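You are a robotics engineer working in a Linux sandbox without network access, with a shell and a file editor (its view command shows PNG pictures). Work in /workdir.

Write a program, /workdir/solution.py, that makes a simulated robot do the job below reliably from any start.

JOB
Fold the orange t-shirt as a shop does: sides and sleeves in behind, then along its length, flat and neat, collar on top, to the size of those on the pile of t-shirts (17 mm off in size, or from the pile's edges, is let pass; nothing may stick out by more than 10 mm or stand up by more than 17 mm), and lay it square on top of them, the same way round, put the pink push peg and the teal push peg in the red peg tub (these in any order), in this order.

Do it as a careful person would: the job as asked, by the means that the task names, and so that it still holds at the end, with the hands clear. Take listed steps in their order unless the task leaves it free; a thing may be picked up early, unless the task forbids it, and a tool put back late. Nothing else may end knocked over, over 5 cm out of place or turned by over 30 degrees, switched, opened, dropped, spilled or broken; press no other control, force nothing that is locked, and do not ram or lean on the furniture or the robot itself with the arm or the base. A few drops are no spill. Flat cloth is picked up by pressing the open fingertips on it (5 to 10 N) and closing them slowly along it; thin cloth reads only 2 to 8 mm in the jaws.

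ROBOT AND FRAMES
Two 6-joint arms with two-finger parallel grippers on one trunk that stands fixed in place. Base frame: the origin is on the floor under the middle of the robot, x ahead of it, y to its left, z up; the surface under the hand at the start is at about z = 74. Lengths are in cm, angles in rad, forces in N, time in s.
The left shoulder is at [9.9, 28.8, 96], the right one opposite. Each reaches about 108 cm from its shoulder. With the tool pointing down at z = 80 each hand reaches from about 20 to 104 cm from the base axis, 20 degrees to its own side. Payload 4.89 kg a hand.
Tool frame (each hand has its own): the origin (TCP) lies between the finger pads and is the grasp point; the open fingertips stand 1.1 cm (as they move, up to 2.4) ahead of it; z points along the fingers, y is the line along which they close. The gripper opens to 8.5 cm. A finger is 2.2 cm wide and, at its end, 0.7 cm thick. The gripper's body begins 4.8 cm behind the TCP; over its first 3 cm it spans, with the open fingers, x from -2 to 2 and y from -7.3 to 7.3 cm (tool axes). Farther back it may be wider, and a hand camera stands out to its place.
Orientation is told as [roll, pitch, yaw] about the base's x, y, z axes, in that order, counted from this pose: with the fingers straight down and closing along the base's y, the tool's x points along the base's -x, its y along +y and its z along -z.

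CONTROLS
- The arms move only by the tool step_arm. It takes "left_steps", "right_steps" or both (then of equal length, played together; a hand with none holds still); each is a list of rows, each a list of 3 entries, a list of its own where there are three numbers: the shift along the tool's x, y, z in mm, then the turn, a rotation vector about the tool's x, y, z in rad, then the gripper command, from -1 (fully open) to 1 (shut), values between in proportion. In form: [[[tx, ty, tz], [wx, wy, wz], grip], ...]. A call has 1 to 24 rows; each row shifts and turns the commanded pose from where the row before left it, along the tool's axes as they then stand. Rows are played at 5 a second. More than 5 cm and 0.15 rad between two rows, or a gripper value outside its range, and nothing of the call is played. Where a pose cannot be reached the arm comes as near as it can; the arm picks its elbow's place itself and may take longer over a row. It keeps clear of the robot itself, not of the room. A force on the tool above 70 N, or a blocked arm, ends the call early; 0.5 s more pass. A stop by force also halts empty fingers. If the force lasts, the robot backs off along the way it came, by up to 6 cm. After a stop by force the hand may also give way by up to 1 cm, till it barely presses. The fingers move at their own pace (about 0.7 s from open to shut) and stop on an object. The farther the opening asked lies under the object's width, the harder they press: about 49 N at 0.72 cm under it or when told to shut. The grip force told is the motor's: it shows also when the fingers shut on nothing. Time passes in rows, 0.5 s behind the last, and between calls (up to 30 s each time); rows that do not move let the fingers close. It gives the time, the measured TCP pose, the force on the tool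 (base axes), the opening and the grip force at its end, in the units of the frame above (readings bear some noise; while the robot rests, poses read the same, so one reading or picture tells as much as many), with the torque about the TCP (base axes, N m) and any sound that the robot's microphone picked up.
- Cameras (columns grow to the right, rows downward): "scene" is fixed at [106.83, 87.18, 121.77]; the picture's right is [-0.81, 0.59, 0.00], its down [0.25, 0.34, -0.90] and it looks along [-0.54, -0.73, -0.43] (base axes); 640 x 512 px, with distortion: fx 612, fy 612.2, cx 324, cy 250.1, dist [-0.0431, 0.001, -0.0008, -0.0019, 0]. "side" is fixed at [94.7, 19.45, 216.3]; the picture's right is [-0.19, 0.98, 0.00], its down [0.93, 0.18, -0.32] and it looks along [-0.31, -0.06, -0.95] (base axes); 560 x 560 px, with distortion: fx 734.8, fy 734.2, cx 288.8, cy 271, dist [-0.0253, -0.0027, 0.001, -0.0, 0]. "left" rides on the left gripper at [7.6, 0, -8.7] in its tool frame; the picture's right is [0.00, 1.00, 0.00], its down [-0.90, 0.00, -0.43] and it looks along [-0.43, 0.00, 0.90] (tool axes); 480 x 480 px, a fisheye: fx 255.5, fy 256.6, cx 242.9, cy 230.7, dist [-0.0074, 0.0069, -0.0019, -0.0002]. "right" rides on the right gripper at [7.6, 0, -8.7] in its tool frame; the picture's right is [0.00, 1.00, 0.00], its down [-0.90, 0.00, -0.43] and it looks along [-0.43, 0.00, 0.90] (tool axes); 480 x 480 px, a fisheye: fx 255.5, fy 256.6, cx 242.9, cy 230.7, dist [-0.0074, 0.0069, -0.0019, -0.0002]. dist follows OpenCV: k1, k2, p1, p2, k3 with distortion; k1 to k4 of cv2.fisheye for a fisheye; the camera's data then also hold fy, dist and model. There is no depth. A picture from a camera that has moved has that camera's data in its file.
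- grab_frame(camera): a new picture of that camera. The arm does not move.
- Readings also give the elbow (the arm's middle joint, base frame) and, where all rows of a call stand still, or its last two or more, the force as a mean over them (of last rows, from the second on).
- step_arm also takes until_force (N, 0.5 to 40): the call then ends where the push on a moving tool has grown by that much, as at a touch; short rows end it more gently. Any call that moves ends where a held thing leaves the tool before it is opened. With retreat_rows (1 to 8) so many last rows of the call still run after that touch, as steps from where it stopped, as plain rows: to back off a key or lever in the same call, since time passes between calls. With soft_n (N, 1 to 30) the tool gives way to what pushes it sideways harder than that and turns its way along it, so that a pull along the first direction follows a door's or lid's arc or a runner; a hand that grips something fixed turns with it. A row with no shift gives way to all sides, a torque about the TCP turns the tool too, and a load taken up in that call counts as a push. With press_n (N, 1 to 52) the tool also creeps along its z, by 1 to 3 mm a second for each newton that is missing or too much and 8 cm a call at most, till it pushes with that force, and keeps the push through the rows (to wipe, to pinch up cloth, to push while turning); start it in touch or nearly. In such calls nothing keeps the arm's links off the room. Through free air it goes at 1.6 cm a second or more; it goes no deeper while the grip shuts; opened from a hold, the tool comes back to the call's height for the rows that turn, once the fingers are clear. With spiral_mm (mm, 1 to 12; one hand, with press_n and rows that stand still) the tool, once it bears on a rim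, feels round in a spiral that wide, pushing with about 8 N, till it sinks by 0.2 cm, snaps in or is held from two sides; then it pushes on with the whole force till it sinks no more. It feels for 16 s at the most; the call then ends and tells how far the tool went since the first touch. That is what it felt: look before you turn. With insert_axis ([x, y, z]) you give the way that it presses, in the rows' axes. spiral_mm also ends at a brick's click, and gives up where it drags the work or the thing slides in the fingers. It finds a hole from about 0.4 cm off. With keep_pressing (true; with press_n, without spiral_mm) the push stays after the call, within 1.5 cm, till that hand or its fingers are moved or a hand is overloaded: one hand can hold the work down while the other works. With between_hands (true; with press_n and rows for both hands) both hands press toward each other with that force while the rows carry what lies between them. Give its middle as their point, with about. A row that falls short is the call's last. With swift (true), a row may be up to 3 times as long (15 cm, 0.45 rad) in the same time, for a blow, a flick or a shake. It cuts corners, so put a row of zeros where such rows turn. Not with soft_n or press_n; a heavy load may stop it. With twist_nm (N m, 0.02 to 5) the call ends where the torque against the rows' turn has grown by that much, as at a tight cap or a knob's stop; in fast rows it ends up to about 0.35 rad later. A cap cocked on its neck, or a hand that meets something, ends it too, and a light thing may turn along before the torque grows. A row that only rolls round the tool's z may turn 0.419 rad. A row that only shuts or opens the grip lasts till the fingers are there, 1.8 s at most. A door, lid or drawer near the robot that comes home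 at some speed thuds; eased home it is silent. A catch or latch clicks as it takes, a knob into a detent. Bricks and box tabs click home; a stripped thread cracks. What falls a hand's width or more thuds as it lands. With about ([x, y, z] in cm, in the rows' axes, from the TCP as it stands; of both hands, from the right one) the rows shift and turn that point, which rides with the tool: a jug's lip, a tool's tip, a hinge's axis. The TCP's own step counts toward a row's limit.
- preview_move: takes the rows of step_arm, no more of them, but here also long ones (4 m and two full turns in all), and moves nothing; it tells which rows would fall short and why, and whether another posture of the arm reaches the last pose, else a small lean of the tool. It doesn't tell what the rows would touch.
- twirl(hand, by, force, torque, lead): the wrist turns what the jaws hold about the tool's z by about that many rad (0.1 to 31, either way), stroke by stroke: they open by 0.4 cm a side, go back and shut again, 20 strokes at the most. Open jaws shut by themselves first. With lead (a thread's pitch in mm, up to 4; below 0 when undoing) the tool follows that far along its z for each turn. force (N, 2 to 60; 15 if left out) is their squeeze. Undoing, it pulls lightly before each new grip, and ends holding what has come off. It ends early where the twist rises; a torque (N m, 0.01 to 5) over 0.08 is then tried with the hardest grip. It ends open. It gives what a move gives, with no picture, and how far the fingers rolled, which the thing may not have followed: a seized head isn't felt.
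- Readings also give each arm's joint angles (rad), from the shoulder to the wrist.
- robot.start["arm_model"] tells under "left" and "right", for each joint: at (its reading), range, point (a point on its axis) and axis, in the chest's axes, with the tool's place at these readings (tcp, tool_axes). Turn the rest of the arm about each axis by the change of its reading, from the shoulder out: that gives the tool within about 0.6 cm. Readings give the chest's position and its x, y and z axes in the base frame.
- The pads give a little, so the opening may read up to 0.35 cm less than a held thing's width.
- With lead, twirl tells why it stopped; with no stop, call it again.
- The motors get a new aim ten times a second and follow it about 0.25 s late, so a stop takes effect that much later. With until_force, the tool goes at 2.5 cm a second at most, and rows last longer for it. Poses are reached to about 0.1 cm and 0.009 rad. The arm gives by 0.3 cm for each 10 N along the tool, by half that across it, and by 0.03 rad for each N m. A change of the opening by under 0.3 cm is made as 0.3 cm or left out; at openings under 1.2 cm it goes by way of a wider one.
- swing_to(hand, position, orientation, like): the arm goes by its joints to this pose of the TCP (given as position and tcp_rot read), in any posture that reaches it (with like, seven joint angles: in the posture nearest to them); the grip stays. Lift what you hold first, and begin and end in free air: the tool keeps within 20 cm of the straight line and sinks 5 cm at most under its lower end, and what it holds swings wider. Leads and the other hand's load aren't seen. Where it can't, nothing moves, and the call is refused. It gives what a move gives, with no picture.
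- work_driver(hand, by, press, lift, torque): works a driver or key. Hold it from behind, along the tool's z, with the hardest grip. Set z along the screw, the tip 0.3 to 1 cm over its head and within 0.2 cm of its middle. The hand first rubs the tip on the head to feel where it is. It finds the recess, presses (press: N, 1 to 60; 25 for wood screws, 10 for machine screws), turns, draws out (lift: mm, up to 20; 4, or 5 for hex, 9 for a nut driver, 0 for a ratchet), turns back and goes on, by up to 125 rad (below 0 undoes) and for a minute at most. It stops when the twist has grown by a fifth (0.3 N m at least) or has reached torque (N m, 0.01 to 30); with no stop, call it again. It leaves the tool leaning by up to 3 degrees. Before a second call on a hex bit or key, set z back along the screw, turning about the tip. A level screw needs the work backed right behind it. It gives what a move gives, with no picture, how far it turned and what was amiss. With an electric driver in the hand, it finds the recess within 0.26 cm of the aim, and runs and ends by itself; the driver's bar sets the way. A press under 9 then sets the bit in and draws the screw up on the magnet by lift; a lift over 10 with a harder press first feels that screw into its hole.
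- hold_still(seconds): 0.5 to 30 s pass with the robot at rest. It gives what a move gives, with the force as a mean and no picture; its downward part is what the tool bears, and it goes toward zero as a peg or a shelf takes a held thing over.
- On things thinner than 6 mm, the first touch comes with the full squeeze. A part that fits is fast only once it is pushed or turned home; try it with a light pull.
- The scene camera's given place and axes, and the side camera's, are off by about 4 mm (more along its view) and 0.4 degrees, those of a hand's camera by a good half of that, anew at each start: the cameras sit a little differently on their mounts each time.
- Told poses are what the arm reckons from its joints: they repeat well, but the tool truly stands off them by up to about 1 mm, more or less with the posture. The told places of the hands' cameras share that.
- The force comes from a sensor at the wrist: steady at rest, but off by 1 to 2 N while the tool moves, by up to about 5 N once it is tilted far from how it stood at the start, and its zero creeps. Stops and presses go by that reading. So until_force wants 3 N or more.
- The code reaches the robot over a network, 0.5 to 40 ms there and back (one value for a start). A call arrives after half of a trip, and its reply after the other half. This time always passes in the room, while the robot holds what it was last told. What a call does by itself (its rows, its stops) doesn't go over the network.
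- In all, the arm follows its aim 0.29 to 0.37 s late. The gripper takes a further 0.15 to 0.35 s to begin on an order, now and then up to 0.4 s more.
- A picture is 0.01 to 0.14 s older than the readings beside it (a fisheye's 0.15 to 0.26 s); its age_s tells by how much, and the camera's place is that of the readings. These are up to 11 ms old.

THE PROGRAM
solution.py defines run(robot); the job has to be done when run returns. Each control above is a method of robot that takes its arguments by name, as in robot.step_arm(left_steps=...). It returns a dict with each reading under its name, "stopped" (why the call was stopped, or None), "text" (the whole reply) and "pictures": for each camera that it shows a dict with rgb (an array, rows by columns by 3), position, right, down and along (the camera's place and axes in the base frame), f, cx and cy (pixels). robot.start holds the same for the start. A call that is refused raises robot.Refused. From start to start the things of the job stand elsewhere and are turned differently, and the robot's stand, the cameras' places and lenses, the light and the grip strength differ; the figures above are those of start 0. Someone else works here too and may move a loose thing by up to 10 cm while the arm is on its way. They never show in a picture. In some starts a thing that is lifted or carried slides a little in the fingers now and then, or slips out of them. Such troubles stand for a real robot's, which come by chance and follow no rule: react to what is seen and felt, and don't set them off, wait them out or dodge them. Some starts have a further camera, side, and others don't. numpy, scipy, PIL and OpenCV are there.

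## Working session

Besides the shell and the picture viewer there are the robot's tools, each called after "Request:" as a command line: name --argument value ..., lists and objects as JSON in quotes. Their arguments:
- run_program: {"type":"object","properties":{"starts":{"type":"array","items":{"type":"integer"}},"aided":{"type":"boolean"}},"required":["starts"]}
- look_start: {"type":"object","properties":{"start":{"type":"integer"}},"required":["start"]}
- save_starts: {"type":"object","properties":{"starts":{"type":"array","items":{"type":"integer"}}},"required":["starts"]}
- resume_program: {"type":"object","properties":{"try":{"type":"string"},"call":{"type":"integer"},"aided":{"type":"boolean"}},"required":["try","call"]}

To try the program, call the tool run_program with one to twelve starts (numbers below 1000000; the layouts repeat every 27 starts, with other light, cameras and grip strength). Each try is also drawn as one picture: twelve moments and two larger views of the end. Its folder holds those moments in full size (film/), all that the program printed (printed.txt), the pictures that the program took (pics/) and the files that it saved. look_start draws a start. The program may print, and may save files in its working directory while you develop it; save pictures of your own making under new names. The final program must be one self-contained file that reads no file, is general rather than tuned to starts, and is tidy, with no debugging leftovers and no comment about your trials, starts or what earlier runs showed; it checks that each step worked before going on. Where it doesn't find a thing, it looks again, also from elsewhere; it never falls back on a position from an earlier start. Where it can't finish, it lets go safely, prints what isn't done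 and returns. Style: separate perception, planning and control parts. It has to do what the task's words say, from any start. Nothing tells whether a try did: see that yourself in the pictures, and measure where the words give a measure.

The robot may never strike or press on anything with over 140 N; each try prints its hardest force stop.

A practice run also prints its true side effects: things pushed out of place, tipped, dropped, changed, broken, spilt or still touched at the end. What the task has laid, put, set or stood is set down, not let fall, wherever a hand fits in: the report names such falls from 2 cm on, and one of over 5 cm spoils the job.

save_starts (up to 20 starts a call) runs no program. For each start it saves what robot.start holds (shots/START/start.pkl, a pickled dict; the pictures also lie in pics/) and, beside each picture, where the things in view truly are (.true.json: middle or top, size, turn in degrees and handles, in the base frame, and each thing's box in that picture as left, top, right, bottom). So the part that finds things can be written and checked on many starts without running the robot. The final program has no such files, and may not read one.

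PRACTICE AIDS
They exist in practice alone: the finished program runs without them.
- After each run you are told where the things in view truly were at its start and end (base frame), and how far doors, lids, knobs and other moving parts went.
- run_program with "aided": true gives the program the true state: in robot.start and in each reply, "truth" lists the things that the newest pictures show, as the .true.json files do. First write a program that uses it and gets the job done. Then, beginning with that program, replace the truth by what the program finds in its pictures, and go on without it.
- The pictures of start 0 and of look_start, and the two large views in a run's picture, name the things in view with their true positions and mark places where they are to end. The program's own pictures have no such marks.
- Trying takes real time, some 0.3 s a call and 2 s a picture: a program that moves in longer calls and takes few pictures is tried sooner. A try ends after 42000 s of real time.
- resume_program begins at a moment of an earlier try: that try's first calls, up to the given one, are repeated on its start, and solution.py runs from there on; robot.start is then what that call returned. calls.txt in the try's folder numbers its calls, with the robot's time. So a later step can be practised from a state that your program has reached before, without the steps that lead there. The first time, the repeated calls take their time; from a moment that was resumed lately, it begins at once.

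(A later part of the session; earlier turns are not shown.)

```bash
cd /workdir; python3 -c "
import pickle,json,glob,os
s=pickle.load(open('shots/0/start.pkl','rb'))
for k,v in s.items():
    if k=='pictures': print(k,{c:{kk:(vv if kk!='rgb' else vv.shape) for kk,vv in p.items()} for c,p in v.items()})
    else: print(k,v)
for i in range(27):
    if not os.path.exists(f'shots/{i}'): continue
    s=pickle.load(open(f'shots/{i}/start.pkl','rb'))
    print(i,list(s['pictures']),s['left_position'],s['right_position'],s['chest position'],s['pictures']['scene']['position'])
    seen={}
    for f in glob.glob(f'shots/{i}/pics/*.true.json'):
        for t in json.load(open(f))['things']:
            t.pop('box',None); seen[t['name']+str('top' in t)]=t
    for k,t in seen.items():
        if 'top' in t: continue
        t.pop('corners',None)
        print('    ',t)
"
```

```text
stopped None
text clock: 0.0
left_position: [52.04, 41.65, 101.5]
left_tcp_rot: [0.0, 0.0, 0.0]
left_force: [0.0, 0.0, 0.0]
left_ft_torque: [0.0, 0.0, 0.0]
left_grip_width: 8.53
left_finger_force: 0.1
left_joint angles: [-0.288, -0.072, 0.0, 1.972, 1.901, 1.571, -0.288]
left_elbow: [3.29, 40.51, 138.4]
right_position: [55.85, -4.86, 104.17]
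right_tcp_rot: [0.002, 0.0, -0.002]
right_force: [0.0, 0.0, 0.0]
right_ft_torque: [0.0, 0.0, 0.0]
right_grip_width: 8.53
right_finger_force: 0.1
right_joint angles: [0.422, 0.295, 0.0, 1.489, 1.785, 1.571, 0.424]
right_elbow: [17.0, -36.3, 136.69]
chest position: [0.0, 0.0, 96.01]
chest axes: [[1.0, -0.0002, 0.0], [0.0002, 1.0, 0.0], [0.0, 0.0, 1.0]]
clock 0.0
left_position [52.04, 41.65, 101.5]
left_tcp_rot [0.0, 0.0, 0.0]
left_force [0.0, 0.0, 0.0]
left_ft_torque [0.0, 0.0, 0.0]
left_grip_width 8.53
left_finger_force 0.1
left_joint angles [-0.288, -0.072, 0.0, 1.972, 1.901, 1.571, -0.288]
left_elbow [3.29, 40.51, 138.4]
right_position [55.85, -4.86, 104.17]
right_tcp_rot [0.002, 0.0, -0.002]
right_force [0.0, 0.0, 0.0]
right_ft_torque [0.0, 0.0, 0.0]
right_grip_width 8.53
right_finger_force 0.1
right_joint angles [0.422, 0.295, 0.0, 1.489, 1.785, 1.571, 0.424]
right_elbow [17.0, -36.3, 136.69]
chest position [0.0, 0.0, 96.01]
chest axes [[1.0, -0.0002, 0.0], [0.0002, 1.0, 0.0], [0.0, 0.0, 1.0]]
pictures {'scene': {'position': array([106.83,  87.18, 121.77]), 'right': array([-0.8062,  0.5916,  0.    ]), 'down': array([ 0.2525,  0.3441, -0.9044]), 'along': array([-0.535 , -0.7291, -0.4268]), 'f': 612.0, 'cx': 324.0, 'cy': 250.1, 'fy': 612.2, 'dist': array([-0.0431,  0.001 , -0.0008, -0.0019,  0.    ]), 'model': 'radial', 'age_s': 0.119, 'rgb': (512, 640, 3)}, 'right': {'position': array([ 48.29,  -4.8 , 112.85]), 'right': array([2.3e-03, 1.0e+00, 8.0e-04]), 'down': array([ 0.9025, -0.0024,  0.4306]), 'along': array([ 4.306e-01, -3.000e-04, -9.025e-01]), 'f': 255.5, 'cx': 242.9, 'cy': 230.7, 'fy': 256.6, 'dist': array([-0.0074,  0.0069, -0.0019, -0.0002]), 'model': 'fisheye', 'age_s': 0.2, 'rgb': (480, 480, 3)}, 'left': {'position': array([ 44.38,  41.56, 110.11]), 'right':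 array([ 1.8e-03,  1.0e+00, -1.0e-04]), 'down': array([ 0.9027, -0.0016,  0.4301]), 'along': array([ 4.301e-01, -9.000e-04, -9.027e-01]), 'f': 255.5, 'cx': 242.9, 'cy': 230.7, 'fy': 256.6, 'dist': array([-0.0074,  0.0069, -0.0019, -0.0002]), 'model': 'fisheye', 'age_s': 0.194, 'rgb': (480, 480, 3)}, 'side': {'position': array([ 94.7 ,  19.45, 216.3 ]), 'right': array([-0.1862,  0.9825,  0.    ]), 'down': array([ 0.931 ,  0.1765, -0.3196]), 'along': array([-0.314 , -0.0595, -0.9475]), 'f': 734.8, 'cx': 288.8, 'cy': 271.0, 'fy': 734.2, 'dist': array([-0.0253, -0.0027,  0.001 , -0.    ,  0.    ]), 'model': 'radial', 'age_s': 0.076, 'rgb': (560, 560, 3)}}
arm_model {'left': {'at': [-0.28833, -0.07208, 0.0, 1.97292, 1.90101, 1.57062, -0.28833], 'range': [[-2.96706, 2.96706], [-1.65806, 1.95477], [0.0, 0.0], [0.03491, 2.86234], [-1.15192, 4.76475], [-2.96706, 2.96706], [-3.05433, 3.05433]], 'point': [[6.0, 42.0, 0.0], [9.92, 28.77, 0.0], [9.92, 28.77, 0.0], [3.27, 40.46, 42.39], [38.82, 51.0, 29.68], [42.43, 38.83, 29.68], [52.02, 41.67, 19.69]], 'axis': [[0.0, 0.0, -1.0], [-0.2843, 0.9587, 0.0], [0.0, 0.0, 0.0], [-0.2843, 0.9587, 0.0], [0.2843, -0.9587, 0.0], [0.9587, 0.2843, 0.0001], [-0.0002, 0.0, 1.0]], 'slides': [False, False, False, False, False, False, False], 'tcp': [52.02, 41.67, 5.48], 'tool_axes': [[-1.0, 0.0, -0.0002], [0.0, 1.0, 0.0], [0.0002, 0.0, -1.0]]}, 'right': {'at': [0.42289, 0.29531, 0.0, 1.48894, 1.7853, 1.5701, 0.42359], 'range': [[-2.96706, 2.96706], [-1.65806, 1.95477], [0.0, 0.0], [0.03491, 2.86234], [-1.15192, 4.76475], [-2.96706, 2.96706], [-3.05433, 3.05433]], 'point': [[6.0, -42.0, 0.0], [0.34, -29.42, 0.0], [0.34, -29.42, 0.0], [16.99, -36.29, 40.66], [51.93, -20.56, 32.35], [46.72, -8.98, 32.35], [55.84, -4.87, 22.36]], 'axis': [[0.0, 0.0, 1.0],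 [-0.4104, 0.9119, 0.0], [0.0, 0.0, 0.0], [-0.4104, 0.9119, 0.0], [0.4104, -0.9119, 0.0], [-0.9119, -0.4104, -0.001], [0.0006, 0.0011, -1.0]], 'slides': [False, False, False, False, False, False, False], 'tcp': [55.85, -4.85, 8.16], 'tool_axes': [[-1.0, 0.0008, -0.0006], [0.0008, 1.0, 0.0011], [0.0006, 0.0011, -1.0]]}}
0 ['scene', 'right', 'left', 'side'] [52.04, 41.65, 101.5] [55.85, -4.86, 104.17] [0.0, 0.0, 96.01] [106.83  87.18 121.77]
     {'name': 'orange t-shirt', 'centre': [72.7, 5.3, 74.2], 'top_z': 74.8, 'own_corners': [[47.7, 19.0, 74.2], [51.7, -14.0, 74.2], [87.1, -18.4, 74.3], [81.1, 31.7, 74.3]], 'lies_open': 1.0, 'neck': [92.8, 7.7, 74.2]}
     {'name': 'pink push peg', 'centre': [55.0, 38.9, 74.8], 'size': [9.0, 2.0, 1.7], 'yaw': 28.0, 'tilt': 0, 'foot_top_z': [74.0, 75.7]}
     {'name': 'teal push peg', 'centre': [51.9, -24.8, 74.8], 'size': [9.0, 2.0, 1.7], 'yaw': -50.0, 'tilt': 0, 'foot_top_z': [74.0, 75.7]}
     {'name': 'red peg tub', 'centre': [71.6, 47.3, 76.5], 'size': [14.0, 13.0, 5.0], 'yaw': -126.0, 'tilt': 0, 'foot_top_z': [74.0, 79.0]}
1 ['scene', 'right', 'left', 'side'] [63.59, 21.54, 98.5] [64.43, -28.29, 99.46] [0.0, 0.0, 96.01] [ 25.33  74.31 116.24]
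     {'name': 'orange t-shirt', 'centre': [82.5, -3.8, 74.2], 'top_z': 74.9, 'own_corners': [[57.1, 9.2, 74.2], [62.1, -23.7, 74.2], [97.6, -27.1, 74.3], [90.1, 22.8, 74.3]], 'lies_open': 1.0, 'neck': [102.6, -0.8, 74.2]}
     {'name': 'pink push peg', 'centre': [60.3, 28.2, 74.8], 'size': [9.0, 2.0, 1.7], 'yaw': -85.0, 'tilt': 0, 'foot_top_z': [74.0, 75.7]}
     {'name': 'teal push peg', 'centre': [63.2, -50.1, 74.8], 'size': [9.0, 2.0, 1.7], 'yaw': 142.0, 'tilt': 0, 'foot_top_z': [74.0, 75.7]}
     {'name': 'red peg tub', 'centre': [74.8, 27.7, 76.5], 'size': [14.0, 13.0, 5.0], 'yaw': -103.0, 'tilt': 0, 'foot_top_z': [74.0, 79.0]}
     {'name': 'folded blue t-shirt', 'centre': [83.4, -40.8, 79.2], 'size': [18.9, 22.9, 2.1], 'yaw': -98.0, 'tilt': 0, 'foot_top_z': [78.2, 80.2]}
     {'name': 'folded yellow t-shirt', 'centre': [84.0, -40.9, 77.1], 'size': [18.9, 22.9, 2.1], 'yaw': -97.0, 'tilt': 0, 'foot_top_z': [75.8, 78.3]}
     {'name': 'folded green t-shirt', 'centre': [83.3, -41.7, 75.0], 'size': [18.9, 22.9, 2.1], 'yaw': -100.0, 'tilt': 0, 'foot_top_z': [73.8, 76.2]}
2 ['scene', 'right', 'left', 'side'] [59.4, 26.35, 102.7] [52.74, -18.97, 106.47] [-0.02, -0.01, 96.0] [ 12.22  71.88 129.29]
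     {'name': 'orange t-shirt', 'centre': [68.9, -13.9, 74.2], 'top_z': 74.9, 'own_corners': [[44.7, 1.1, 74.2], [47.0, -32.1, 74.2], [82.1, -38.2, 74.3], [78.6, 12.1, 74.3]], 'lies_open': 1.0, 'neck': [89.1, -12.4, 74.2]}
     {'name': 'pink push peg', 'centre': [53.2, 23.7, 74.8], 'size': [9.0, 2.0, 1.7], 'yaw': -131.0, 'tilt': 0, 'foot_top_z': [74.0, 75.7]}
     {'name': 'teal push peg', 'centre': [51.4, -42.7, 74.8], 'size': [9.0, 2.0, 1.7], 'yaw': 15.0, 'tilt': 0, 'foot_top_z': [74.0, 75.7]}
     {'name': 'red peg tub', 'centre': [73.1, 31.5, 76.5], 'size': [14.0, 13.0, 5.0], 'yaw': -103.0, 'tilt': 0, 'foot_top_z': [74.0, 79.0]}
3 ['scene', 'right', 'left', 'side'] [56.4, 32.75, 100.5] [55.39, -8.83, 98.03] [0.0, -0.02, 95.99] [101.15  91.91 120.03]
     {'name': 'orange t-shirt', 'centre': [78.6, 5.1, 74.2], 'top_z': 74.8, 'own_corners': [[53.6, 18.8, 74.2], [57.6, -14.3, 74.2], [93.1, -18.6, 74.3], [86.9, 31.5, 74.3]], 'lies_open': 1.0, 'neck': [98.7, 7.5, 74.2]}
     {'name': 'pink push peg', 'centre': [62.1, 38.3, 74.8], 'size': [9.0, 2.0, 1.7], 'yaw': -58.0, 'tilt': 0, 'foot_top_z': [74.0, 75.7]}
     {'name': 'teal push peg', 'centre': [57.7, -23.1, 74.8], 'size': [9.0, 2.0, 1.7], 'yaw': 60.0, 'tilt': 0, 'foot_top_z': [74.0, 75.7]}
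     {'name': 'red peg tub', 'centre': [78.5, 46.5, 76.5], 'size': [14.0, 13.0, 5.0], 'yaw': -97.0, 'tilt': 0, 'foot_top_z': [74.0, 79.0]}
     {'name': 'folded blue t-shirt', 'centre': [78.6, -32.0, 79.2], 'size': [18.9, 22.9, 2.1], 'yaw': -109.0, 'tilt': 0, 'foot_top_z': [78.2, 80.2]}
     {'name': 'folded yellow t-shirt', 'centre': [79.1, -31.9, 77.1], 'size': [18.9, 22.9, 2.1], 'yaw': -108.0, 'tilt': 0, 'foot_top_z': [75.8, 78.3]}
     {'name': 'folded green t-shirt', 'centre': [78.4, -32.1, 75.0], 'size': [18.9, 22.9, 2.1], 'yaw': -111.0, 'tilt': 0, 'foot_top_z': [73.8, 76.2]}
4 ['scene', 'right', 'left', 'side'] [66.48, 22.53, 103.05] [54.53, -24.25, 100.37] [0.0, 0.01, 96.0] [   7.83 -109.56  129.22]
     {'name': 'orange t-shirt', 'centre': [84.6, -8.6, 74.2], 'top_z': 75.0, 'own_corners': [[58.9, 3.8, 74.2], [64.7, -29.0, 74.2], [100.2, -31.5, 74.3], [91.5, 18.2, 74.3]], 'lies_open': 1.0, 'neck': [104.6, -5.1, 74.2]}
     {'name': 'pink push peg', 'centre': [70.5, 17.0, 74.8], 'size': [9.0, 2.0, 1.7], 'yaw': 79.0, 'tilt': 0, 'foot_top_z': [74.0, 75.7]}
     {'name': 'teal push peg', 'centre': [61.2, -39.6, 74.8], 'size': [9.0, 2.0, 1.7], 'yaw': 18.0, 'tilt': 0, 'foot_top_z': [74.0, 75.7]}
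     {'name': 'red peg tub', 'centre': [75.7, 36.3, 76.5], 'size': [14.0, 13.0, 5.0], 'yaw': -118.0, 'tilt': 0, 'foot_top_z': [74.0, 79.0]}
     {'name': 'folded blue t-shirt', 'centre': [83.0, -45.6, 79.2], 'size': [18.9, 22.9, 2.1], 'yaw': -105.0, 'tilt': 0, 'foot_top_z': [78.2, 80.2]}
     {'name': 'folded yellow t-shirt', 'centre': [83.6, -45.7, 77.1], 'size': [18.9, 22.9, 2.1], 'yaw': -103.0, 'tilt': 0, 'foot_top_z': [75.8, 78.3]}
     {'name': 'folded green t-shirt', 'centre': [82.9, -46.0, 75.0], 'size': [18.9, 22.9, 2.1], 'yaw': -106.0, 'tilt': 0, 'foot_top_z': [73.8, 76.2]}
5 ['scene', 'right', 'left', 'side'] [50.0, 42.87, 101.66] [55.96, -3.13, 100.51] [0.01, -0.03, 95.99] [ 47.09  99.95 113.24]
     {'name': 'orange t-shirt', 'centre': [68.6, 5.1, 74.2], 'top_z': 74.8, 'own_corners': [[43.6, 18.8, 74.2], [47.7, -14.3, 74.2], [83.1, -18.6, 74.3], [76.9, 31.5, 74.3]], 'lies_open': 1.0, 'neck': [88.7, 7.5, 74.2]}
     {'name': 'pink push peg', 'centre': [56.0, 49.1, 74.8], 'size': [9.0, 2.0, 1.7], 'yaw': -80.0, 'tilt': 0, 'foot_top_z': [74.0, 75.7]}
     {'name': 'teal push peg', 'centre': [64.8, -17.4, 74.8], 'size': [9.0, 2.0, 1.7], 'yaw': -157.0, 'tilt': 0, 'foot_top_z': [74.0, 75.7]}
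     {'name': 'red peg tub', 'centre': [77.8, 42.5, 76.5], 'size': [14.0, 13.0, 5.0], 'yaw': -104.0, 'tilt': 0, 'foot_top_z': [74.0, 79.0]}
     {'name': 'folded blue t-shirt', 'centre': [65.6, -40.3, 79.2], 'size': [18.9, 22.9, 2.1], 'yaw': -60.0, 'tilt': 0, 'foot_top_z': [78.2, 80.2]}
     {'name': 'folded yellow t-shirt', 'centre': [65.8, -40.0, 77.1], 'size': [18.9, 22.9, 2.1], 'yaw': -59.0, 'tilt': 0, 'foot_top_z': [75.8, 78.3]}
6 ['scene', 'right', 'left', 'side'] [58.98, 25.71, 101.84] [59.08, -27.77, 107.94] [-0.01, 0.01, 96.02] [ 91.36  84.39 110.78]
     {'name': 'orange t-shirt', 'centre': [69.7, -11.9, 74.2], 'top_z': 74.8, 'own_corners': [[43.3, -1.0, 74.2], [51.0, -33.4, 74.2], [86.7, -33.8, 74.3], [75.1, 15.3, 74.3]], 'lies_open': 1.0, 'neck': [89.4, -7.2, 74.2]}
     {'name': 'pink push peg', 'centre': [53.5, 38.1, 74.8], 'size': [9.0, 2.0, 1.7], 'yaw': 81.0, 'tilt': 0, 'foot_top_z': [74.0, 75.7]}
     {'name': 'teal push peg', 'centre': [47.3, -52.0, 74.8], 'size': [9.0, 2.0, 1.7], 'yaw': -133.0, 'tilt': 0, 'foot_top_z': [74.0, 75.7]}
     {'name': 'red peg tub', 'centre': [76.2, 30.2, 76.5], 'size': [14.0, 13.0, 5.0], 'yaw': -112.0, 'tilt': 0, 'foot_top_z': [74.0, 79.0]}
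     {'name': 'folded blue t-shirt', 'centre': [66.5, -48.8, 79.2], 'size': [18.9, 22.9, 2.1], 'yaw': -80.0, 'tilt': 0, 'foot_top_z': [78.2, 80.2]}
     {'name': 'folded yellow t-shirt', 'centre': [67.1, -47.7, 77.1], 'size': [18.9, 22.9, 2.1], 'yaw': -79.0, 'tilt': 0, 'foot_top_z': [75.8, 78.3]}
     {'name': 'folded green t-shirt', 'centre': [66.7, -48.4, 75.0], 'size': [18.9, 22.9, 2.1], 'yaw': -81.0, 'tilt': 0, 'foot_top_z': [73.8, 76.2]}
7 ['scene', 'right', 'left', 'side'] [51.73, 21.55, 102.18] [52.57, -19.42, 103.64] [-0.0, 0.01, 96.0] [ 28.62  89.5  122.35]
     {'name': 'orange t-shirt', 'centre': [72.5, -3.7, 74.2], 'top_z': 74.8, 'own_corners': [[46.7, 8.5, 74.2], [52.7, -24.3, 74.2], [88.3, -26.5, 74.3], [79.2, 23.2, 74.3]], 'lies_open': 1.0, 'neck': [92.5, 0.0, 74.2]}
     {'name': 'pink push peg', 'centre': [50.5, 42.0, 74.8], 'size': [9.0, 2.0, 1.7], 'yaw': 116.0, 'tilt': 0, 'foot_top_z': [74.0, 75.7]}
     {'name': 'teal push peg', 'centre': [48.3, -32.7, 74.8], 'size': [9.0, 2.0, 1.7], 'yaw': 98.0, 'tilt': 0, 'foot_top_z': [74.0, 75.7]}
     {'name': 'red peg tub', 'centre': [56.1, 25.1, 76.5], 'size': [14.0, 13.0, 5.0], 'yaw': -108.0, 'tilt': 0, 'foot_top_z': [74.0, 79.0]}
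     {'name': 'folded blue t-shirt', 'centre': [72.8, -46.8, 79.2], 'size': [18.9, 22.9, 2.1], 'yaw': -70.0, 'tilt': 0, 'foot_top_z': [78.2, 80.2]}
     {'name': 'folded yellow t-shirt', 'centre': [73.1, -46.4, 77.1], 'size': [18.9, 22.9, 2.1], 'yaw': -69.0, 'tilt': 0, 'foot_top_z': [75.8, 78.3]}
     {'name': 'folded green t-shirt', 'centre': [72.8, -46.9, 75.0], 'size': [18.9, 22.9, 2.1], 'yaw': -71.0, 'tilt': 0, 'foot_top_z': [73.8, 76.2]}
8 ['scene', 'right', 'left', 'side'] [53.29, 31.68, 106.1] [57.47, -17.96, 97.29] [-0.02, -0.0, 96.01] [118.16 -58.01 119.3 ]
     {'name': 'orange t-shirt', 'centre': [78.6, 5.1, 74.2], 'top_z': 74.8, 'own_corners': [[53.6, 18.8, 74.2], [57.6, -14.3, 74.2], [93.1, -18.6, 74.3], [86.9, 31.5, 74.3]], 'lies_open': 1.0, 'neck': [98.7, 7.5, 74.2]}
     {'name': 'pink push peg', 'centre': [61.7, 38.4, 74.8], 'size': [9.0, 2.0, 1.7], 'yaw': 156.0, 'tilt': 0, 'foot_top_z': [74.0, 75.7]}
     {'name': 'teal push peg', 'centre': [61.8, -27.9, 74.8], 'size': [9.0, 2.0, 1.7], 'yaw': -18.0, 'tilt': 0, 'foot_top_z': [74.0, 75.7]}
     {'name': 'folded blue t-shirt', 'centre': [87.2, -34.3, 79.2], 'size': [18.9, 22.9, 2.1], 'yaw': -83.0, 'tilt': 0, 'foot_top_z': [78.2, 80.2]}
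     {'name': 'folded yellow t-shirt', 'centre': [87.9, -33.2, 77.1], 'size': [18.9, 22.9, 2.1], 'yaw': -81.0, 'tilt': 0, 'foot_top_z': [75.8, 78.3]}
     {'name': 'folded green t-shirt', 'centre': [87.4, -34.0, 75.0], 'size': [18.9, 22.9, 2.1], 'yaw': -84.0, 'tilt': 0, 'foot_top_z': [73.8, 76.2]}
     {'name': 'red peg tub', 'centre': [76.6, 45.1, 76.5], 'size': [14.0, 13.0, 5.0], 'yaw': -90.0, 'tilt': 0, 'foot_top_z': [74.0, 79.0]}
9 ['scene', 'right', 'left', 'side'] [55.44, 28.23, 102.21] [53.51, -16.71, 107.47] [-0.0, 0.01, 96.0] [113.93  75.72 108.16]
     {'name': 'orange t-shirt', 'centre': [81.4, -0.5, 74.2], 'top_z': 74.8, 'own_corners': [[55.9, 12.3, 74.2], [61.1, -20.6, 74.2], [96.7, -23.6, 74.3], [88.8, 26.2, 74.3]], 'lies_open': 1.0, 'neck': [101.4, 2.7, 74.2]}
     {'name': 'pink push peg', 'centre': [62.9, 42.0, 74.8], 'size': [9.0, 2.0, 1.7], 'yaw': 11.0, 'tilt': 0, 'foot_top_z': [74.0, 75.7]}
     {'name': 'teal push peg', 'centre': [67.1, -23.3, 74.8], 'size': [9.0, 2.0, 1.7], 'yaw': 24.0, 'tilt': 0, 'foot_top_z': [74.0, 75.7]}
     {'name': 'red peg tub', 'centre': [78.0, 37.9, 76.5], 'size': [14.0, 13.0, 5.0], 'yaw': -97.0, 'tilt': 0, 'foot_top_z': [74.0, 79.0]}
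10 ['scene', 'right', 'left', 'side'] [47.38, 39.04, 100.19] [55.05, -10.22, 107.21] [0.0, -0.0, 96.0] [  8.87 -73.34 110.08]
< truncated lines 113-120 >
...: 50.0, 'tilt': 0, 'foot_top_z': [74.0, 75.7]}
     {'name': 'red peg tub', 'centre': [60.6, 16.3, 76.5], 'size': [14.0, 13.0, 5.0], 'yaw': -61.0, 'tilt': 0, 'foot_top_z': [74.0, 79.0]}
     {'name': 'folded blue t-shirt', 'centre': [71.8, -52.4, 79.2], 'size': [18.9, 22.9, 2.1], 'yaw': -95.0, 'tilt': 0, 'foot_top_z': [78.2, 80.2]}
     {'name': 'folded yellow t-shirt', 'centre': [72.4, -52.2, 77.1], 'size': [18.9, 22.9, 2.1], 'yaw': -94.0, 'tilt': 0, 'foot_top_z': [75.8, 78.3]}
     {'name': 'folded green t-shirt', 'centre': [71.8, -53.0, 75.0], 'size': [18.9, 22.9, 2.1], 'yaw': -97.0, 'tilt': 0, 'foot_top_z': [73.8, 76.2]}
12 ['scene', 'right', 'left', 'side'] [49.27, 46.42, 97.35] [55.49, -7.92, 107.87] [0.0, -0.01, 95.99] [ 41.54 -70.99 127.38]
     {'name': 'orange t-shirt', 'centre': [72.5, 11.5, 74.2], 'top_z': 74.8, 'own_corners': [[48.1, 26.3, 74.2], [50.8, -6.9, 74.2], [86.0, -12.7, 74.3], [81.9, 37.6, 74.3]], 'lies_open': 1.0, 'neck': [92.7, 13.2, 74.2]}
     {'name': 'pink push peg', 'centre': [60.1, 59.8, 74.8], 'size': [9.0, 2.0, 1.7], 'yaw': -98.0, 'tilt': 0, 'foot_top_z': [74.0, 75.7]}
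     {'name': 'teal push peg', 'centre': [56.9, -21.2, 74.8], 'size': [9.0, 2.0, 1.7], 'yaw': 24.0, 'tilt': 0, 'foot_top_z': [74.0, 75.7]}
     {'name': 'red peg tub', 'centre': [57.1, 38.7, 76.5], 'size': [14.0, 13.0, 5.0], 'yaw': -108.0, 'tilt': 0, 'foot_top_z': [74.0, 79.0]}
13 ['scene', 'right', 'left', 'side'] [55.46, 28.56, 107.35] [51.39, -22.24, 106.82] [-0.01, -0.0, 96.01] [103.91  78.99 122.31]
     {'name': 'orange t-shirt', 'centre': [73.6, 0.1, 74.2], 'top_z': 74.8, 'own_corners': [[48.6, 13.8, 74.2], [52.6, -19.3, 74.2], [88.1, -23.6, 74.3], [81.9, 26.5, 74.3]], 'lies_open': 1.0, 'neck': [93.7, 2.5, 74.2]}
     {'name': 'pink push peg', 'centre': [65.1, 23.0, 74.8], 'size': [9.0, 2.0, 1.7], 'yaw': 18.0, 'tilt': 0, 'foot_top_z': [74.0, 75.7]}
     {'name': 'teal push peg', 'centre': [58.5, -38.5, 74.8], 'size': [9.0, 2.0, 1.7], 'yaw': 85.0, 'tilt': 0, 'foot_top_z': [74.0, 75.7]}
     {'name': 'red peg tub', 'centre': [73.7, 40.9, 76.5], 'size': [14.0, 13.0, 5.0], 'yaw': -101.0, 'tilt': 0, 'foot_top_z': [74.0, 79.0]}
     {'name': 'folded blue t-shirt', 'centre': [76.8, -43.2, 79.2], 'size': [18.9, 22.9, 2.1], 'yaw': -59.0, 'tilt': 0, 'foot_top_z': [78.2, 80.2]}
     {'name': 'folded yellow t-shirt', 'centre': [76.9, -43.0, 77.1], 'size': [18.9, 22.9, 2.1], 'yaw': -58.0, 'tilt': 0, 'foot_top_z': [75.8, 78.3]}
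14 ['scene', 'right', 'left', 'side'] [45.22, 40.54, 105.16] [54.69, -12.1, 101.67] [-0.01, -0.01, 96.0] [ 14.18  92.43 115.67]
     {'name': 'orange t-shirt', 'centre': [74.7, 6.5, 74.2], 'top_z': 74.8, 'own_corners': [[49.7, 20.2, 74.2], [53.8, -12.9, 74.2], [89.2, -17.2, 74.3], [83.0, 32.9, 74.3]], 'lies_open': 1.0, 'neck': [94.8, 8.9, 74.2]}
     {'name': 'pink push peg', 'centre': [63.6, 54.6, 74.8], 'size': [9.0, 2.0, 1.7], 'yaw': -40.0, 'tilt': 0, 'foot_top_z': [74.0, 75.7]}
     {'name': 'teal push peg', 'centre': [64.3, -22.6, 74.8], 'size': [9.0, 2.0, 1.7], 'yaw': 164.0, 'tilt': 0, 'foot_top_z': [74.0, 75.7]}
15 ['scene', 'right', 'left', 'side'] [62.72, 34.75, 107.67] [55.58, -6.64, 105.96] [-0.0, 0.01, 96.0] [ 23.99  96.41 123.75]
     {'name': 'orange t-shirt', 'centre': [73.6, 5.1, 74.2], 'top_z': 74.8, 'own_corners': [[48.6, 18.8, 74.2], [52.6, -14.3, 74.2], [88.1, -18.6, 74.3], [81.9, 31.5, 74.3]], 'lies_open': 1.0, 'neck': [93.7, 7.5, 74.2]}
     {'name': 'pink push peg', 'centre': [61.6, 30.7, 74.8], 'size': [9.0, 2.0, 1.7], 'yaw': -121.0, 'tilt': 0, 'foot_top_z': [74.0, 75.7]}
     {'name': 'teal push peg', 'centre': [53.8, -20.4, 74.8], 'size': [9.0, 2.0, 1.7], 'yaw': 40.0, 'tilt': 0, 'foot_top_z': [74.0, 75.7]}
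     {'name': 'red peg tub', 'centre': [80.1, 47.1, 76.5], 'size': [14.0, 13.0, 5.0], 'yaw': -94.0, 'tilt': 0, 'foot_top_z': [74.0, 79.0]}
16 ['scene', 'right', 'left', 'side'] [46.62, 42.49, 105.78] [55.06, -10.36, 104.73] [-0.01, 0.02, 96.01] [ 89.37  98.53 128.88]
     {'name': 'orange t-shirt', 'centre': [79.8, 11.9, 74.2], 'top_z': 74.8, 'own_corners': [[55.0, 26.1, 74.2], [58.5, -7.0, 74.2], [93.8, -11.9, 74.3], [88.6, 38.2, 74.3]], 'lies_open': 1.0, 'neck': [100.0, 14.1, 74.2]}
     {'name': 'pink push peg', 'centre': [63.7, 55.8, 74.8], 'size': [9.0, 2.0, 1.7], 'yaw': -126.0, 'tilt': 0, 'foot_top_z': [74.0, 75.7]}
     {'name': 'teal push peg', 'centre': [68.4, -16.8, 74.8], 'size': [9.0, 2.0, 1.7], 'yaw': -146.0, 'tilt': 0, 'foot_top_z': [74.0, 75.7]}
     {'name': 'folded blue t-shirt', 'centre': [79.4, -33.8, 79.2], 'size': [18.9, 22.9, 2.1], 'yaw': -108.0, 'tilt': 0, 'foot_top_z': [78.2, 80.2]}
     {'name': 'folded yellow t-shirt', 'centre': [79.9, -33.7, 77.1], 'size': [18.9, 22.9, 2.1], 'yaw': -107.0, 'tilt': 0, 'foot_top_z': [75.8, 78.3]}
     {'name': 'folded green t-shirt', 'centre': [79.2, -34.0, 75.0], 'size': [18.9, 22.9, 2.1], 'yaw': -109.0, 'tilt': 0, 'foot_top_z': [73.8, 76.2]}
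17 ['scene', 'right', 'left', 'side'] [66.93, 44.73, 104.53] [55.7, -6.33, 107.07] [0.01, -0.01, 96.01] [ 65.43 103.13 119.22]
     {'name': 'orange t-shirt', 'centre': [83.6, 10.1, 74.2], 'top_z': 74.8, 'own_corners': [[58.6, 23.8, 74.2], [62.7, -9.3, 74.2], [98.1, -13.6, 74.3], [91.9, 36.5, 74.3]], 'lies_open': 1.0, 'neck': [103.7, 12.5, 74.2]}
     {'name': 'pink push peg', 'centre': [66.5, 52.4, 74.8], 'size': [9.0, 2.0, 1.7], 'yaw': -91.0, 'tilt': 0, 'foot_top_z': [74.0, 75.7]}
     {'name': 'teal push peg', 'centre': [66.5, -18.8, 74.8], 'size': [9.0, 2.0, 1.7], 'yaw': 10.0, 'tilt': 0, 'foot_top_z': [74.0, 75.7]}
     {'name': 'red peg tub', 'centre': [77.3, 46.5, 76.5], 'size': [14.0, 13.0, 5.0], 'yaw': -94.0, 'tilt': 0, 'foot_top_z': [74.0, 79.0]}
     {'name': 'folded blue t-shirt', 'centre': [73.8, -36.4, 79.2], 'size': [18.9, 22.9, 2.1], 'yaw': -92.0, 'tilt': 0, 'foot_top_z': [78.2, 80.2]}
18 ['scene', 'right', 'left', 'side'] [65.24, 25.82, 100.66] [52.87, -18.63, 108.02] [0.01, 0.0, 96.0] [ 10.23 116.2  118.88]
     {'name': 'orange t-shirt', 'centre': [73.6, -4.9, 74.2], 'top_z': 74.8, 'own_corners': [[48.6, 8.8, 74.2], [52.7, -24.3, 74.2], [88.1, -28.6, 74.3], [81.9, 21.5, 74.3]], 'lies_open': 1.0, 'neck': [93.7, -2.5, 74.2]}
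     {'name': 'pink push peg', 'centre': [59.1, 25.6, 74.8], 'size': [9.0, 2.0, 1.7], 'yaw': -120.0, 'tilt': 0, 'foot_top_z': [74.0, 75.7]}
     {'name': 'teal push peg', 'centre': [68.5, -26.1, 74.8], 'size': [9.0, 2.0, 1.7], 'yaw': 161.0, 'tilt': 0, 'foot_top_z': [74.0, 75.7]}
     {'name': 'red peg tub', 'centre': [76.7, 36.0, 76.5], 'size': [14.0, 13.0, 5.0], 'yaw': -127.0, 'tilt': 0, 'foot_top_z': [74.0, 79.0]}
     {'name': 'folded blue t-shirt', 'centre': [69.5, -47.5, 79.2], 'size': [18.9, 22.9, 2.1], 'yaw': -82.0, 'tilt': 0, 'foot_top_z': [78.2, 80.2]}
19 ['scene', 'right', 'left', 'side'] [57.76, 29.57, 106.53] [54.9, -11.23, 107.57] [-0.0, 0.0, 96.0] [ 20.86  85.75 127.3 ]
     {'name': 'orange t-shirt', 'centre': [78.0, 1.5, 74.2], 'top_z': 74.8, 'own_corners': [[52.1, 13.4, 74.2], [58.5, -19.3, 74.2], [93.9, -21.1, 74.2], [84.5, 28.5, 74.3]], 'lies_open': 1.0, 'neck': [97.9, 5.4, 74.2]}
     {'name': 'pink push peg', 'centre': [51.2, 44.2, 74.8], 'size': [9.0, 2.0, 1.7], 'yaw': -146.0, 'tilt': 0, 'foot_top_z': [74.0, 75.7]}
     {'name': 'teal push peg', 'centre': [56.7, -41.9, 74.8], 'size': [9.0, 2.0, 1.7], 'yaw': 52.0, 'tilt': 0, 'foot_top_z': [74.0, 75.7]}
     {'name': 'red peg tub', 'centre': [67.1, 40.5, 76.5], 'size': [14.0, 13.0, 5.0], 'yaw': -119.0, 'tilt': 0, 'foot_top_z': [74.0, 79.0]}
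20 ['scene', 'right', 'left', 'side'] [60.79, 43.96, 106.11] [55.47, -7.95, 103.99] [0.01, 0.01, 95.99] [113.84 -67.16 108.62]
     {'name': 'orange t-shirt', 'centre': [79.6, 4.4, 74.2], 'top_z': 74.8, 'own_corners': [[55.3, 19.3, 74.2], [57.8, -13.9, 74.2], [92.9, -19.9, 74.3], [89.2, 30.4, 74.3]], 'lies_open': 1.0, 'neck': [99.8, 5.9, 74.2]}
     {'name': 'pink push peg', 'centre': [55.5, 46.5, 74.8], 'size': [9.0, 2.0, 1.7], 'yaw': 155.0, 'tilt': 0, 'foot_top_z': [74.0, 75.7]}
     {'name': 'teal push peg', 'centre': [48.1, -26.5, 74.8], 'size': [9.0, 2.0, 1.7], 'yaw': -82.0, 'tilt': 0, 'foot_top_z': [74.0, 75.7]}
     {'name': 'red peg tub', 'centre': [79.0, 42.2, 76.5], 'size': [14.0, 13.0, 5.0], 'yaw': -111.0, 'tilt': 0, 'foot_top_z': [74.0, 79.0]}
     {'name': 'folded blue t-shirt', 'centre': [70.1, -34.0, 79.2], 'size': [18.9, 22.9, 2.1], 'yaw': -91.0, 'tilt': 0, 'foot_top_z': [78.2, 80.2]}
     {'name': 'folded yellow t-shirt', 'centre': [70.7, -33.5, 77.1], 'size': [18.9, 22.9, 2.1], 'yaw': -90.0, 'tilt': 0, 'foot_top_z': [75.8, 78.3]}
     {'name': 'folded green t-shirt', 'centre': [70.1, -34.3, 75.0], 'size': [18.9, 22.9, 2.1], 'yaw': -93.0, 'tilt': 0, 'foot_top_z': [73.8, 76.2]}
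21 ['scene', 'right', 'left', 'side'] [69.34, 37.82, 97.8] [60.72, -22.6, 103.7] [-0.0, 0.0, 95.99] [ 30.33  85.23 124.35]
     {'name': 'orange t-shirt', 'centre': [67.2, 2.4, 74.2], 'top_z': 74.8, 'own_corners': [[42.0, 15.7, 74.2], [46.5, -17.3, 74.2], [82.0, -21.1, 74.3], [75.2, 28.9, 74.3]], 'lies_open': 1.0, 'neck': [87.3, 5.1, 74.2]}
     {'name': 'pink push peg', 'centre': [48.4, 26.7, 74.8], 'size': [9.0, 2.0, 1.7], 'yaw': 62.0, 'tilt': 0, 'foot_top_z': [74.0, 75.7]}
     {'name': 'teal push peg', 'centre': [56.0, -22.7, 74.8], 'size': [9.0, 2.0, 1.7], 'yaw': -6.0, 'tilt': 0, 'foot_top_z': [74.0, 75.7]}
     {'name': 'red peg tub', 'centre': [63.1, 36.4, 76.5], 'size': [14.0, 13.0, 5.0], 'yaw': -87.0, 'tilt': 0, 'foot_top_z': [74.0, 79.0]}
     {'name': 'folded blue t-shirt', 'centre': [70.5, -43.4, 79.2], 'size': [18.9, 22.9, 2.1], 'yaw': -110.0, 'tilt': 0, 'foot_top_z': [78.2, 80.2]}
     {'name': 'folded yellow t-shirt', 'centre': [71.0, -43.2, 77.1], 'size': [18.9, 22.9, 2.1], 'yaw': -109.0, 'tilt': 0, 'foot_top_z': [75.8, 78.3]}
     {'name': 'folded green t-shirt', 'centre': [70.3, -43.4, 75.0], 'size': [18.9, 22.9, 2.1], 'yaw': -112.0, 'tilt': 0, 'foot_top_z': [73.8, 76.2]}
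22 ['scene', 'right', 'left', 'side'] [51.68, 32.2, 99.97] [53.74, -16.12, 102.92] [0.02, -0.01, 95.99] [  1.29  73.81 127.38]
     {'name': 'orange t-shirt', 'centre': [80.3, -1.9, 74.2], 'top_z': 74.8, 'own_corners': [[56.7, 14.0, 74.2], [57.7, -19.3, 74.2], [92.6, -26.8, 74.3], [91.0, 23.7, 74.3]], 'lies_open': 1.0, 'neck': [100.6, -1.3, 74.2]}
     {'name': 'pink push peg', 'centre': [58.0, 30.6, 74.8], 'size': [9.0, 2.0, 1.7], 'yaw': 125.0, 'tilt': 0, 'foot_top_z': [74.0, 75.7]}
     {'name': 'teal push peg', 'centre': [59.4, -43.2, 74.8], 'size': [9.0, 2.0, 1.7], 'yaw': -57.0, 'tilt': 0, 'foot_top_z': [74.0, 75.7]}
     {'name': 'red peg tub', 'centre': [78.8, 42.9, 76.5], 'size': [14.0, 13.0, 5.0], 'yaw': -61.0, 'tilt': 0, 'foot_top_z': [74.0, 79.0]}
     {'name': 'folded blue t-shirt', 'centre': [81.7, -39.7, 79.2], 'size': [18.9, 22.9, 2.1], 'yaw': -74.0, 'tilt': 0, 'foot_top_z': [78.2, 80.2]}
     {'name': 'folded yellow t-shirt', 'centre': [82.1, -39.0, 77.1], 'size': [18.9, 22.9, 2.1], 'yaw': -72.0, 'tilt': 0, 'foot_top_z': [75.8, 78.3]}
23 ['scene', 'right', 'left', 'side'] [58.14, 41.87, 107.54] [56.0, -1.02, 107.54] [0.0, 0.0, 96.0] [ 15.38  94.55 113.81]
     {'name': 'orange t-shirt', 'centre': [74.3, 12.0, 74.2], 'top_z': 74.8, 'own_corners': [[49.8, 26.6, 74.2], [52.7, -6.6, 74.2], [87.9, -12.1, 74.3], [83.5, 38.2, 74.3]], 'lies_open': 1.0, 'neck': [94.5, 13.8, 74.2]}
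     {'name': 'pink push peg', 'centre': [54.7, 45.2, 74.8], 'size': [9.0, 2.0, 1.7], 'yaw': 177.0, 'tilt': 0, 'foot_top_z': [74.0, 75.7]}
     {'name': 'teal push peg', 'centre': [61.0, -16.6, 74.8], 'size': [9.0, 2.0, 1.7], 'yaw': -178.0, 'tilt': 0, 'foot_top_z': [74.0, 75.7]}
     {'name': 'red peg tub', 'centre': [73.6, 48.6, 76.5], 'size': [14.0, 13.0, 5.0], 'yaw': -53.0, 'tilt': 0, 'foot_top_z': [74.0, 79.0]}
24 ['scene', 'right', 'left', 'side'] [52.82, 18.78, 99.84] [57.42, -19.14, 104.14] [-0.0, -0.03, 96.0] [ 96.82  74.64 130.63]
     {'name': 'orange t-shirt', 'centre': [82.5, -6.8, 74.2], 'top_z': 75.0, 'own_corners': [[57.0, 6.0, 74.2], [62.3, -26.9, 74.2], [97.8, -29.9, 74.3], [89.8, 19.9, 74.3]], 'lies_open': 1.0, 'neck': [102.5, -3.6, 74.2]}
     {'name': 'pink push peg', 'centre': [66.0, 20.9, 74.8], 'size': [9.0, 2.0, 1.7], 'yaw': -38.0, 'tilt': 0, 'foot_top_z': [74.0, 75.7]}
     {'name': 'teal push peg', 'centre': [60.8, -52.0, 74.8], 'size': [9.0, 2.0, 1.7], 'yaw': -127.0, 'tilt': 0, 'foot_top_z': [74.0, 75.7]}
     {'name': 'red peg tub', 'centre': [74.3, 35.6, 76.5], 'size': [14.0, 13.0, 5.0], 'yaw': -85.0, 'tilt': 0, 'foot_top_z': [74.0, 79.0]}
25 ['scene', 'right', 'left', 'side'] [66.87, 33.92, 99.7] [52.48, -19.65, 105.0] [-0.0, 0.01, 96.03] [ 89.59  82.73 125.17]
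     {'name': 'orange t-shirt', 'centre': [70.6, 2.0, 74.2], 'top_z': 74.8, 'own_corners': [[45.1, 14.8, 74.2], [50.3, -18.1, 74.2], [85.9, -21.1, 74.3], [78.0, 28.7, 74.3]], 'lies_open': 1.0, 'neck': [90.6, 5.2, 74.2]}
     {'name': 'pink push peg', 'centre': [64.9, 44.3, 74.8], 'size': [9.0, 2.0, 1.7], 'yaw': 128.0, 'tilt': 0, 'foot_top_z': [74.0, 75.7]}
     {'name': 'teal push peg', 'centre': [48.1, -37.8, 74.8], 'size': [9.0, 2.0, 1.7], 'yaw': 18.0, 'tilt': 0, 'foot_top_z': [74.0, 75.7]}
     {'name': 'red peg tub', 'centre': [59.6, 26.4, 76.5], 'size': [14.0, 13.0, 5.0], 'yaw': -89.0, 'tilt': 0, 'foot_top_z': [74.0, 79.0]}
     {'name': 'folded blue t-shirt', 'centre': [68.7, -42.5, 79.2], 'size': [18.9, 22.9, 2.1], 'yaw': -93.0, 'tilt': 0, 'foot_top_z': [78.2, 80.2]}
     {'name': 'folded yellow t-shirt', 'centre': [69.2, -42.2, 77.1], 'size': [18.9, 22.9, 2.1], 'yaw': -92.0, 'tilt': 0, 'foot_top_z': [75.8, 78.3]}
     {'name': 'folded green t-shirt', 'centre': [68.6, -43.0, 75.0], 'size': [18.9, 22.9, 2.1], 'yaw': -95.0, 'tilt': 0, 'foot_top_z': [73.8, 76.2]}
26 ['scene', 'right', 'left', 'side'] [57.47, 19.13, 107.98] [68.83, -33.65, 103.08] [0.0, -0.02, 96.01] [  6.81 -87.9  109.68]
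     {'name': 'orange t-shirt', 'centre': [70.6, -13.0, 74.2], 'top_z': 74.8, 'own_corners': [[46.4, 2.0, 74.2], [48.7, -31.2, 74.2], [83.8, -37.3, 74.3], [80.3, 13.0, 74.3]], 'lies_open': 1.0, 'neck': [90.8, -11.6, 74.2]}
     {'name': 'pink push peg', 'centre': [47.5, 28.0, 74.8], 'size': [9.0, 2.0, 1.7], 'yaw': -21.0, 'tilt': 0, 'foot_top_z': [74.0, 75.7]}
     {'name': 'teal push peg', 'centre': [49.5, -45.0, 74.8], 'size': [9.0, 2.0, 1.7], 'yaw': 74.0, 'tilt': 0, 'foot_top_z': [74.0, 75.7]}
     {'name': 'folded blue t-shirt', 'centre': [68.1, -55.5, 79.2], 'size': [18.9, 22.9, 2.1], 'yaw': -77.0, 'tilt': 0, 'foot_top_z': [78.2, 80.2]}
     {'name': 'folded yellow t-shirt', 'centre': [68.7, -54.6, 77.1], 'size': [18.9, 22.9, 2.1], 'yaw': -76.0, 'tilt': 0, 'foot_top_z': [75.8, 78.3]}
     {'name': 'folded green t-shirt', 'centre': [68.3, -55.1, 75.0], 'size': [18.9, 22.9, 2.1], 'yaw': -78.0, 'tilt': 0, 'foot_top_z': [73.8, 76.2]}
     {'name': 'red peg tub', 'centre': [70.3, 28.8, 76.5], 'size': [14.0, 13.0, 5.0], 'yaw': -90.0, 'tilt': 0, 'foot_top_z': [74.0, 79.0]}
```

```bash
cd /workdir; mkdir -p view; python3 -c "
import cv2,numpy as np
for cam in ['side','scene']:
  for k in range(2):
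    ims=[cv2.resize(cv2.imread(f'shots/{i}/pics/000_{cam}.png'),(400,400 if cam=='side' else 320),interpolation=cv2.INTER_AREA) for i in range(k*12,k*12+12)]
    cv2.imwrite(f'view/m_{cam}{k}.jpg',np.vstack([np.hstack(ims[r*4:r*4+4]) for r in range(3)]),[1,88])
"
```

```text
(no output)
```

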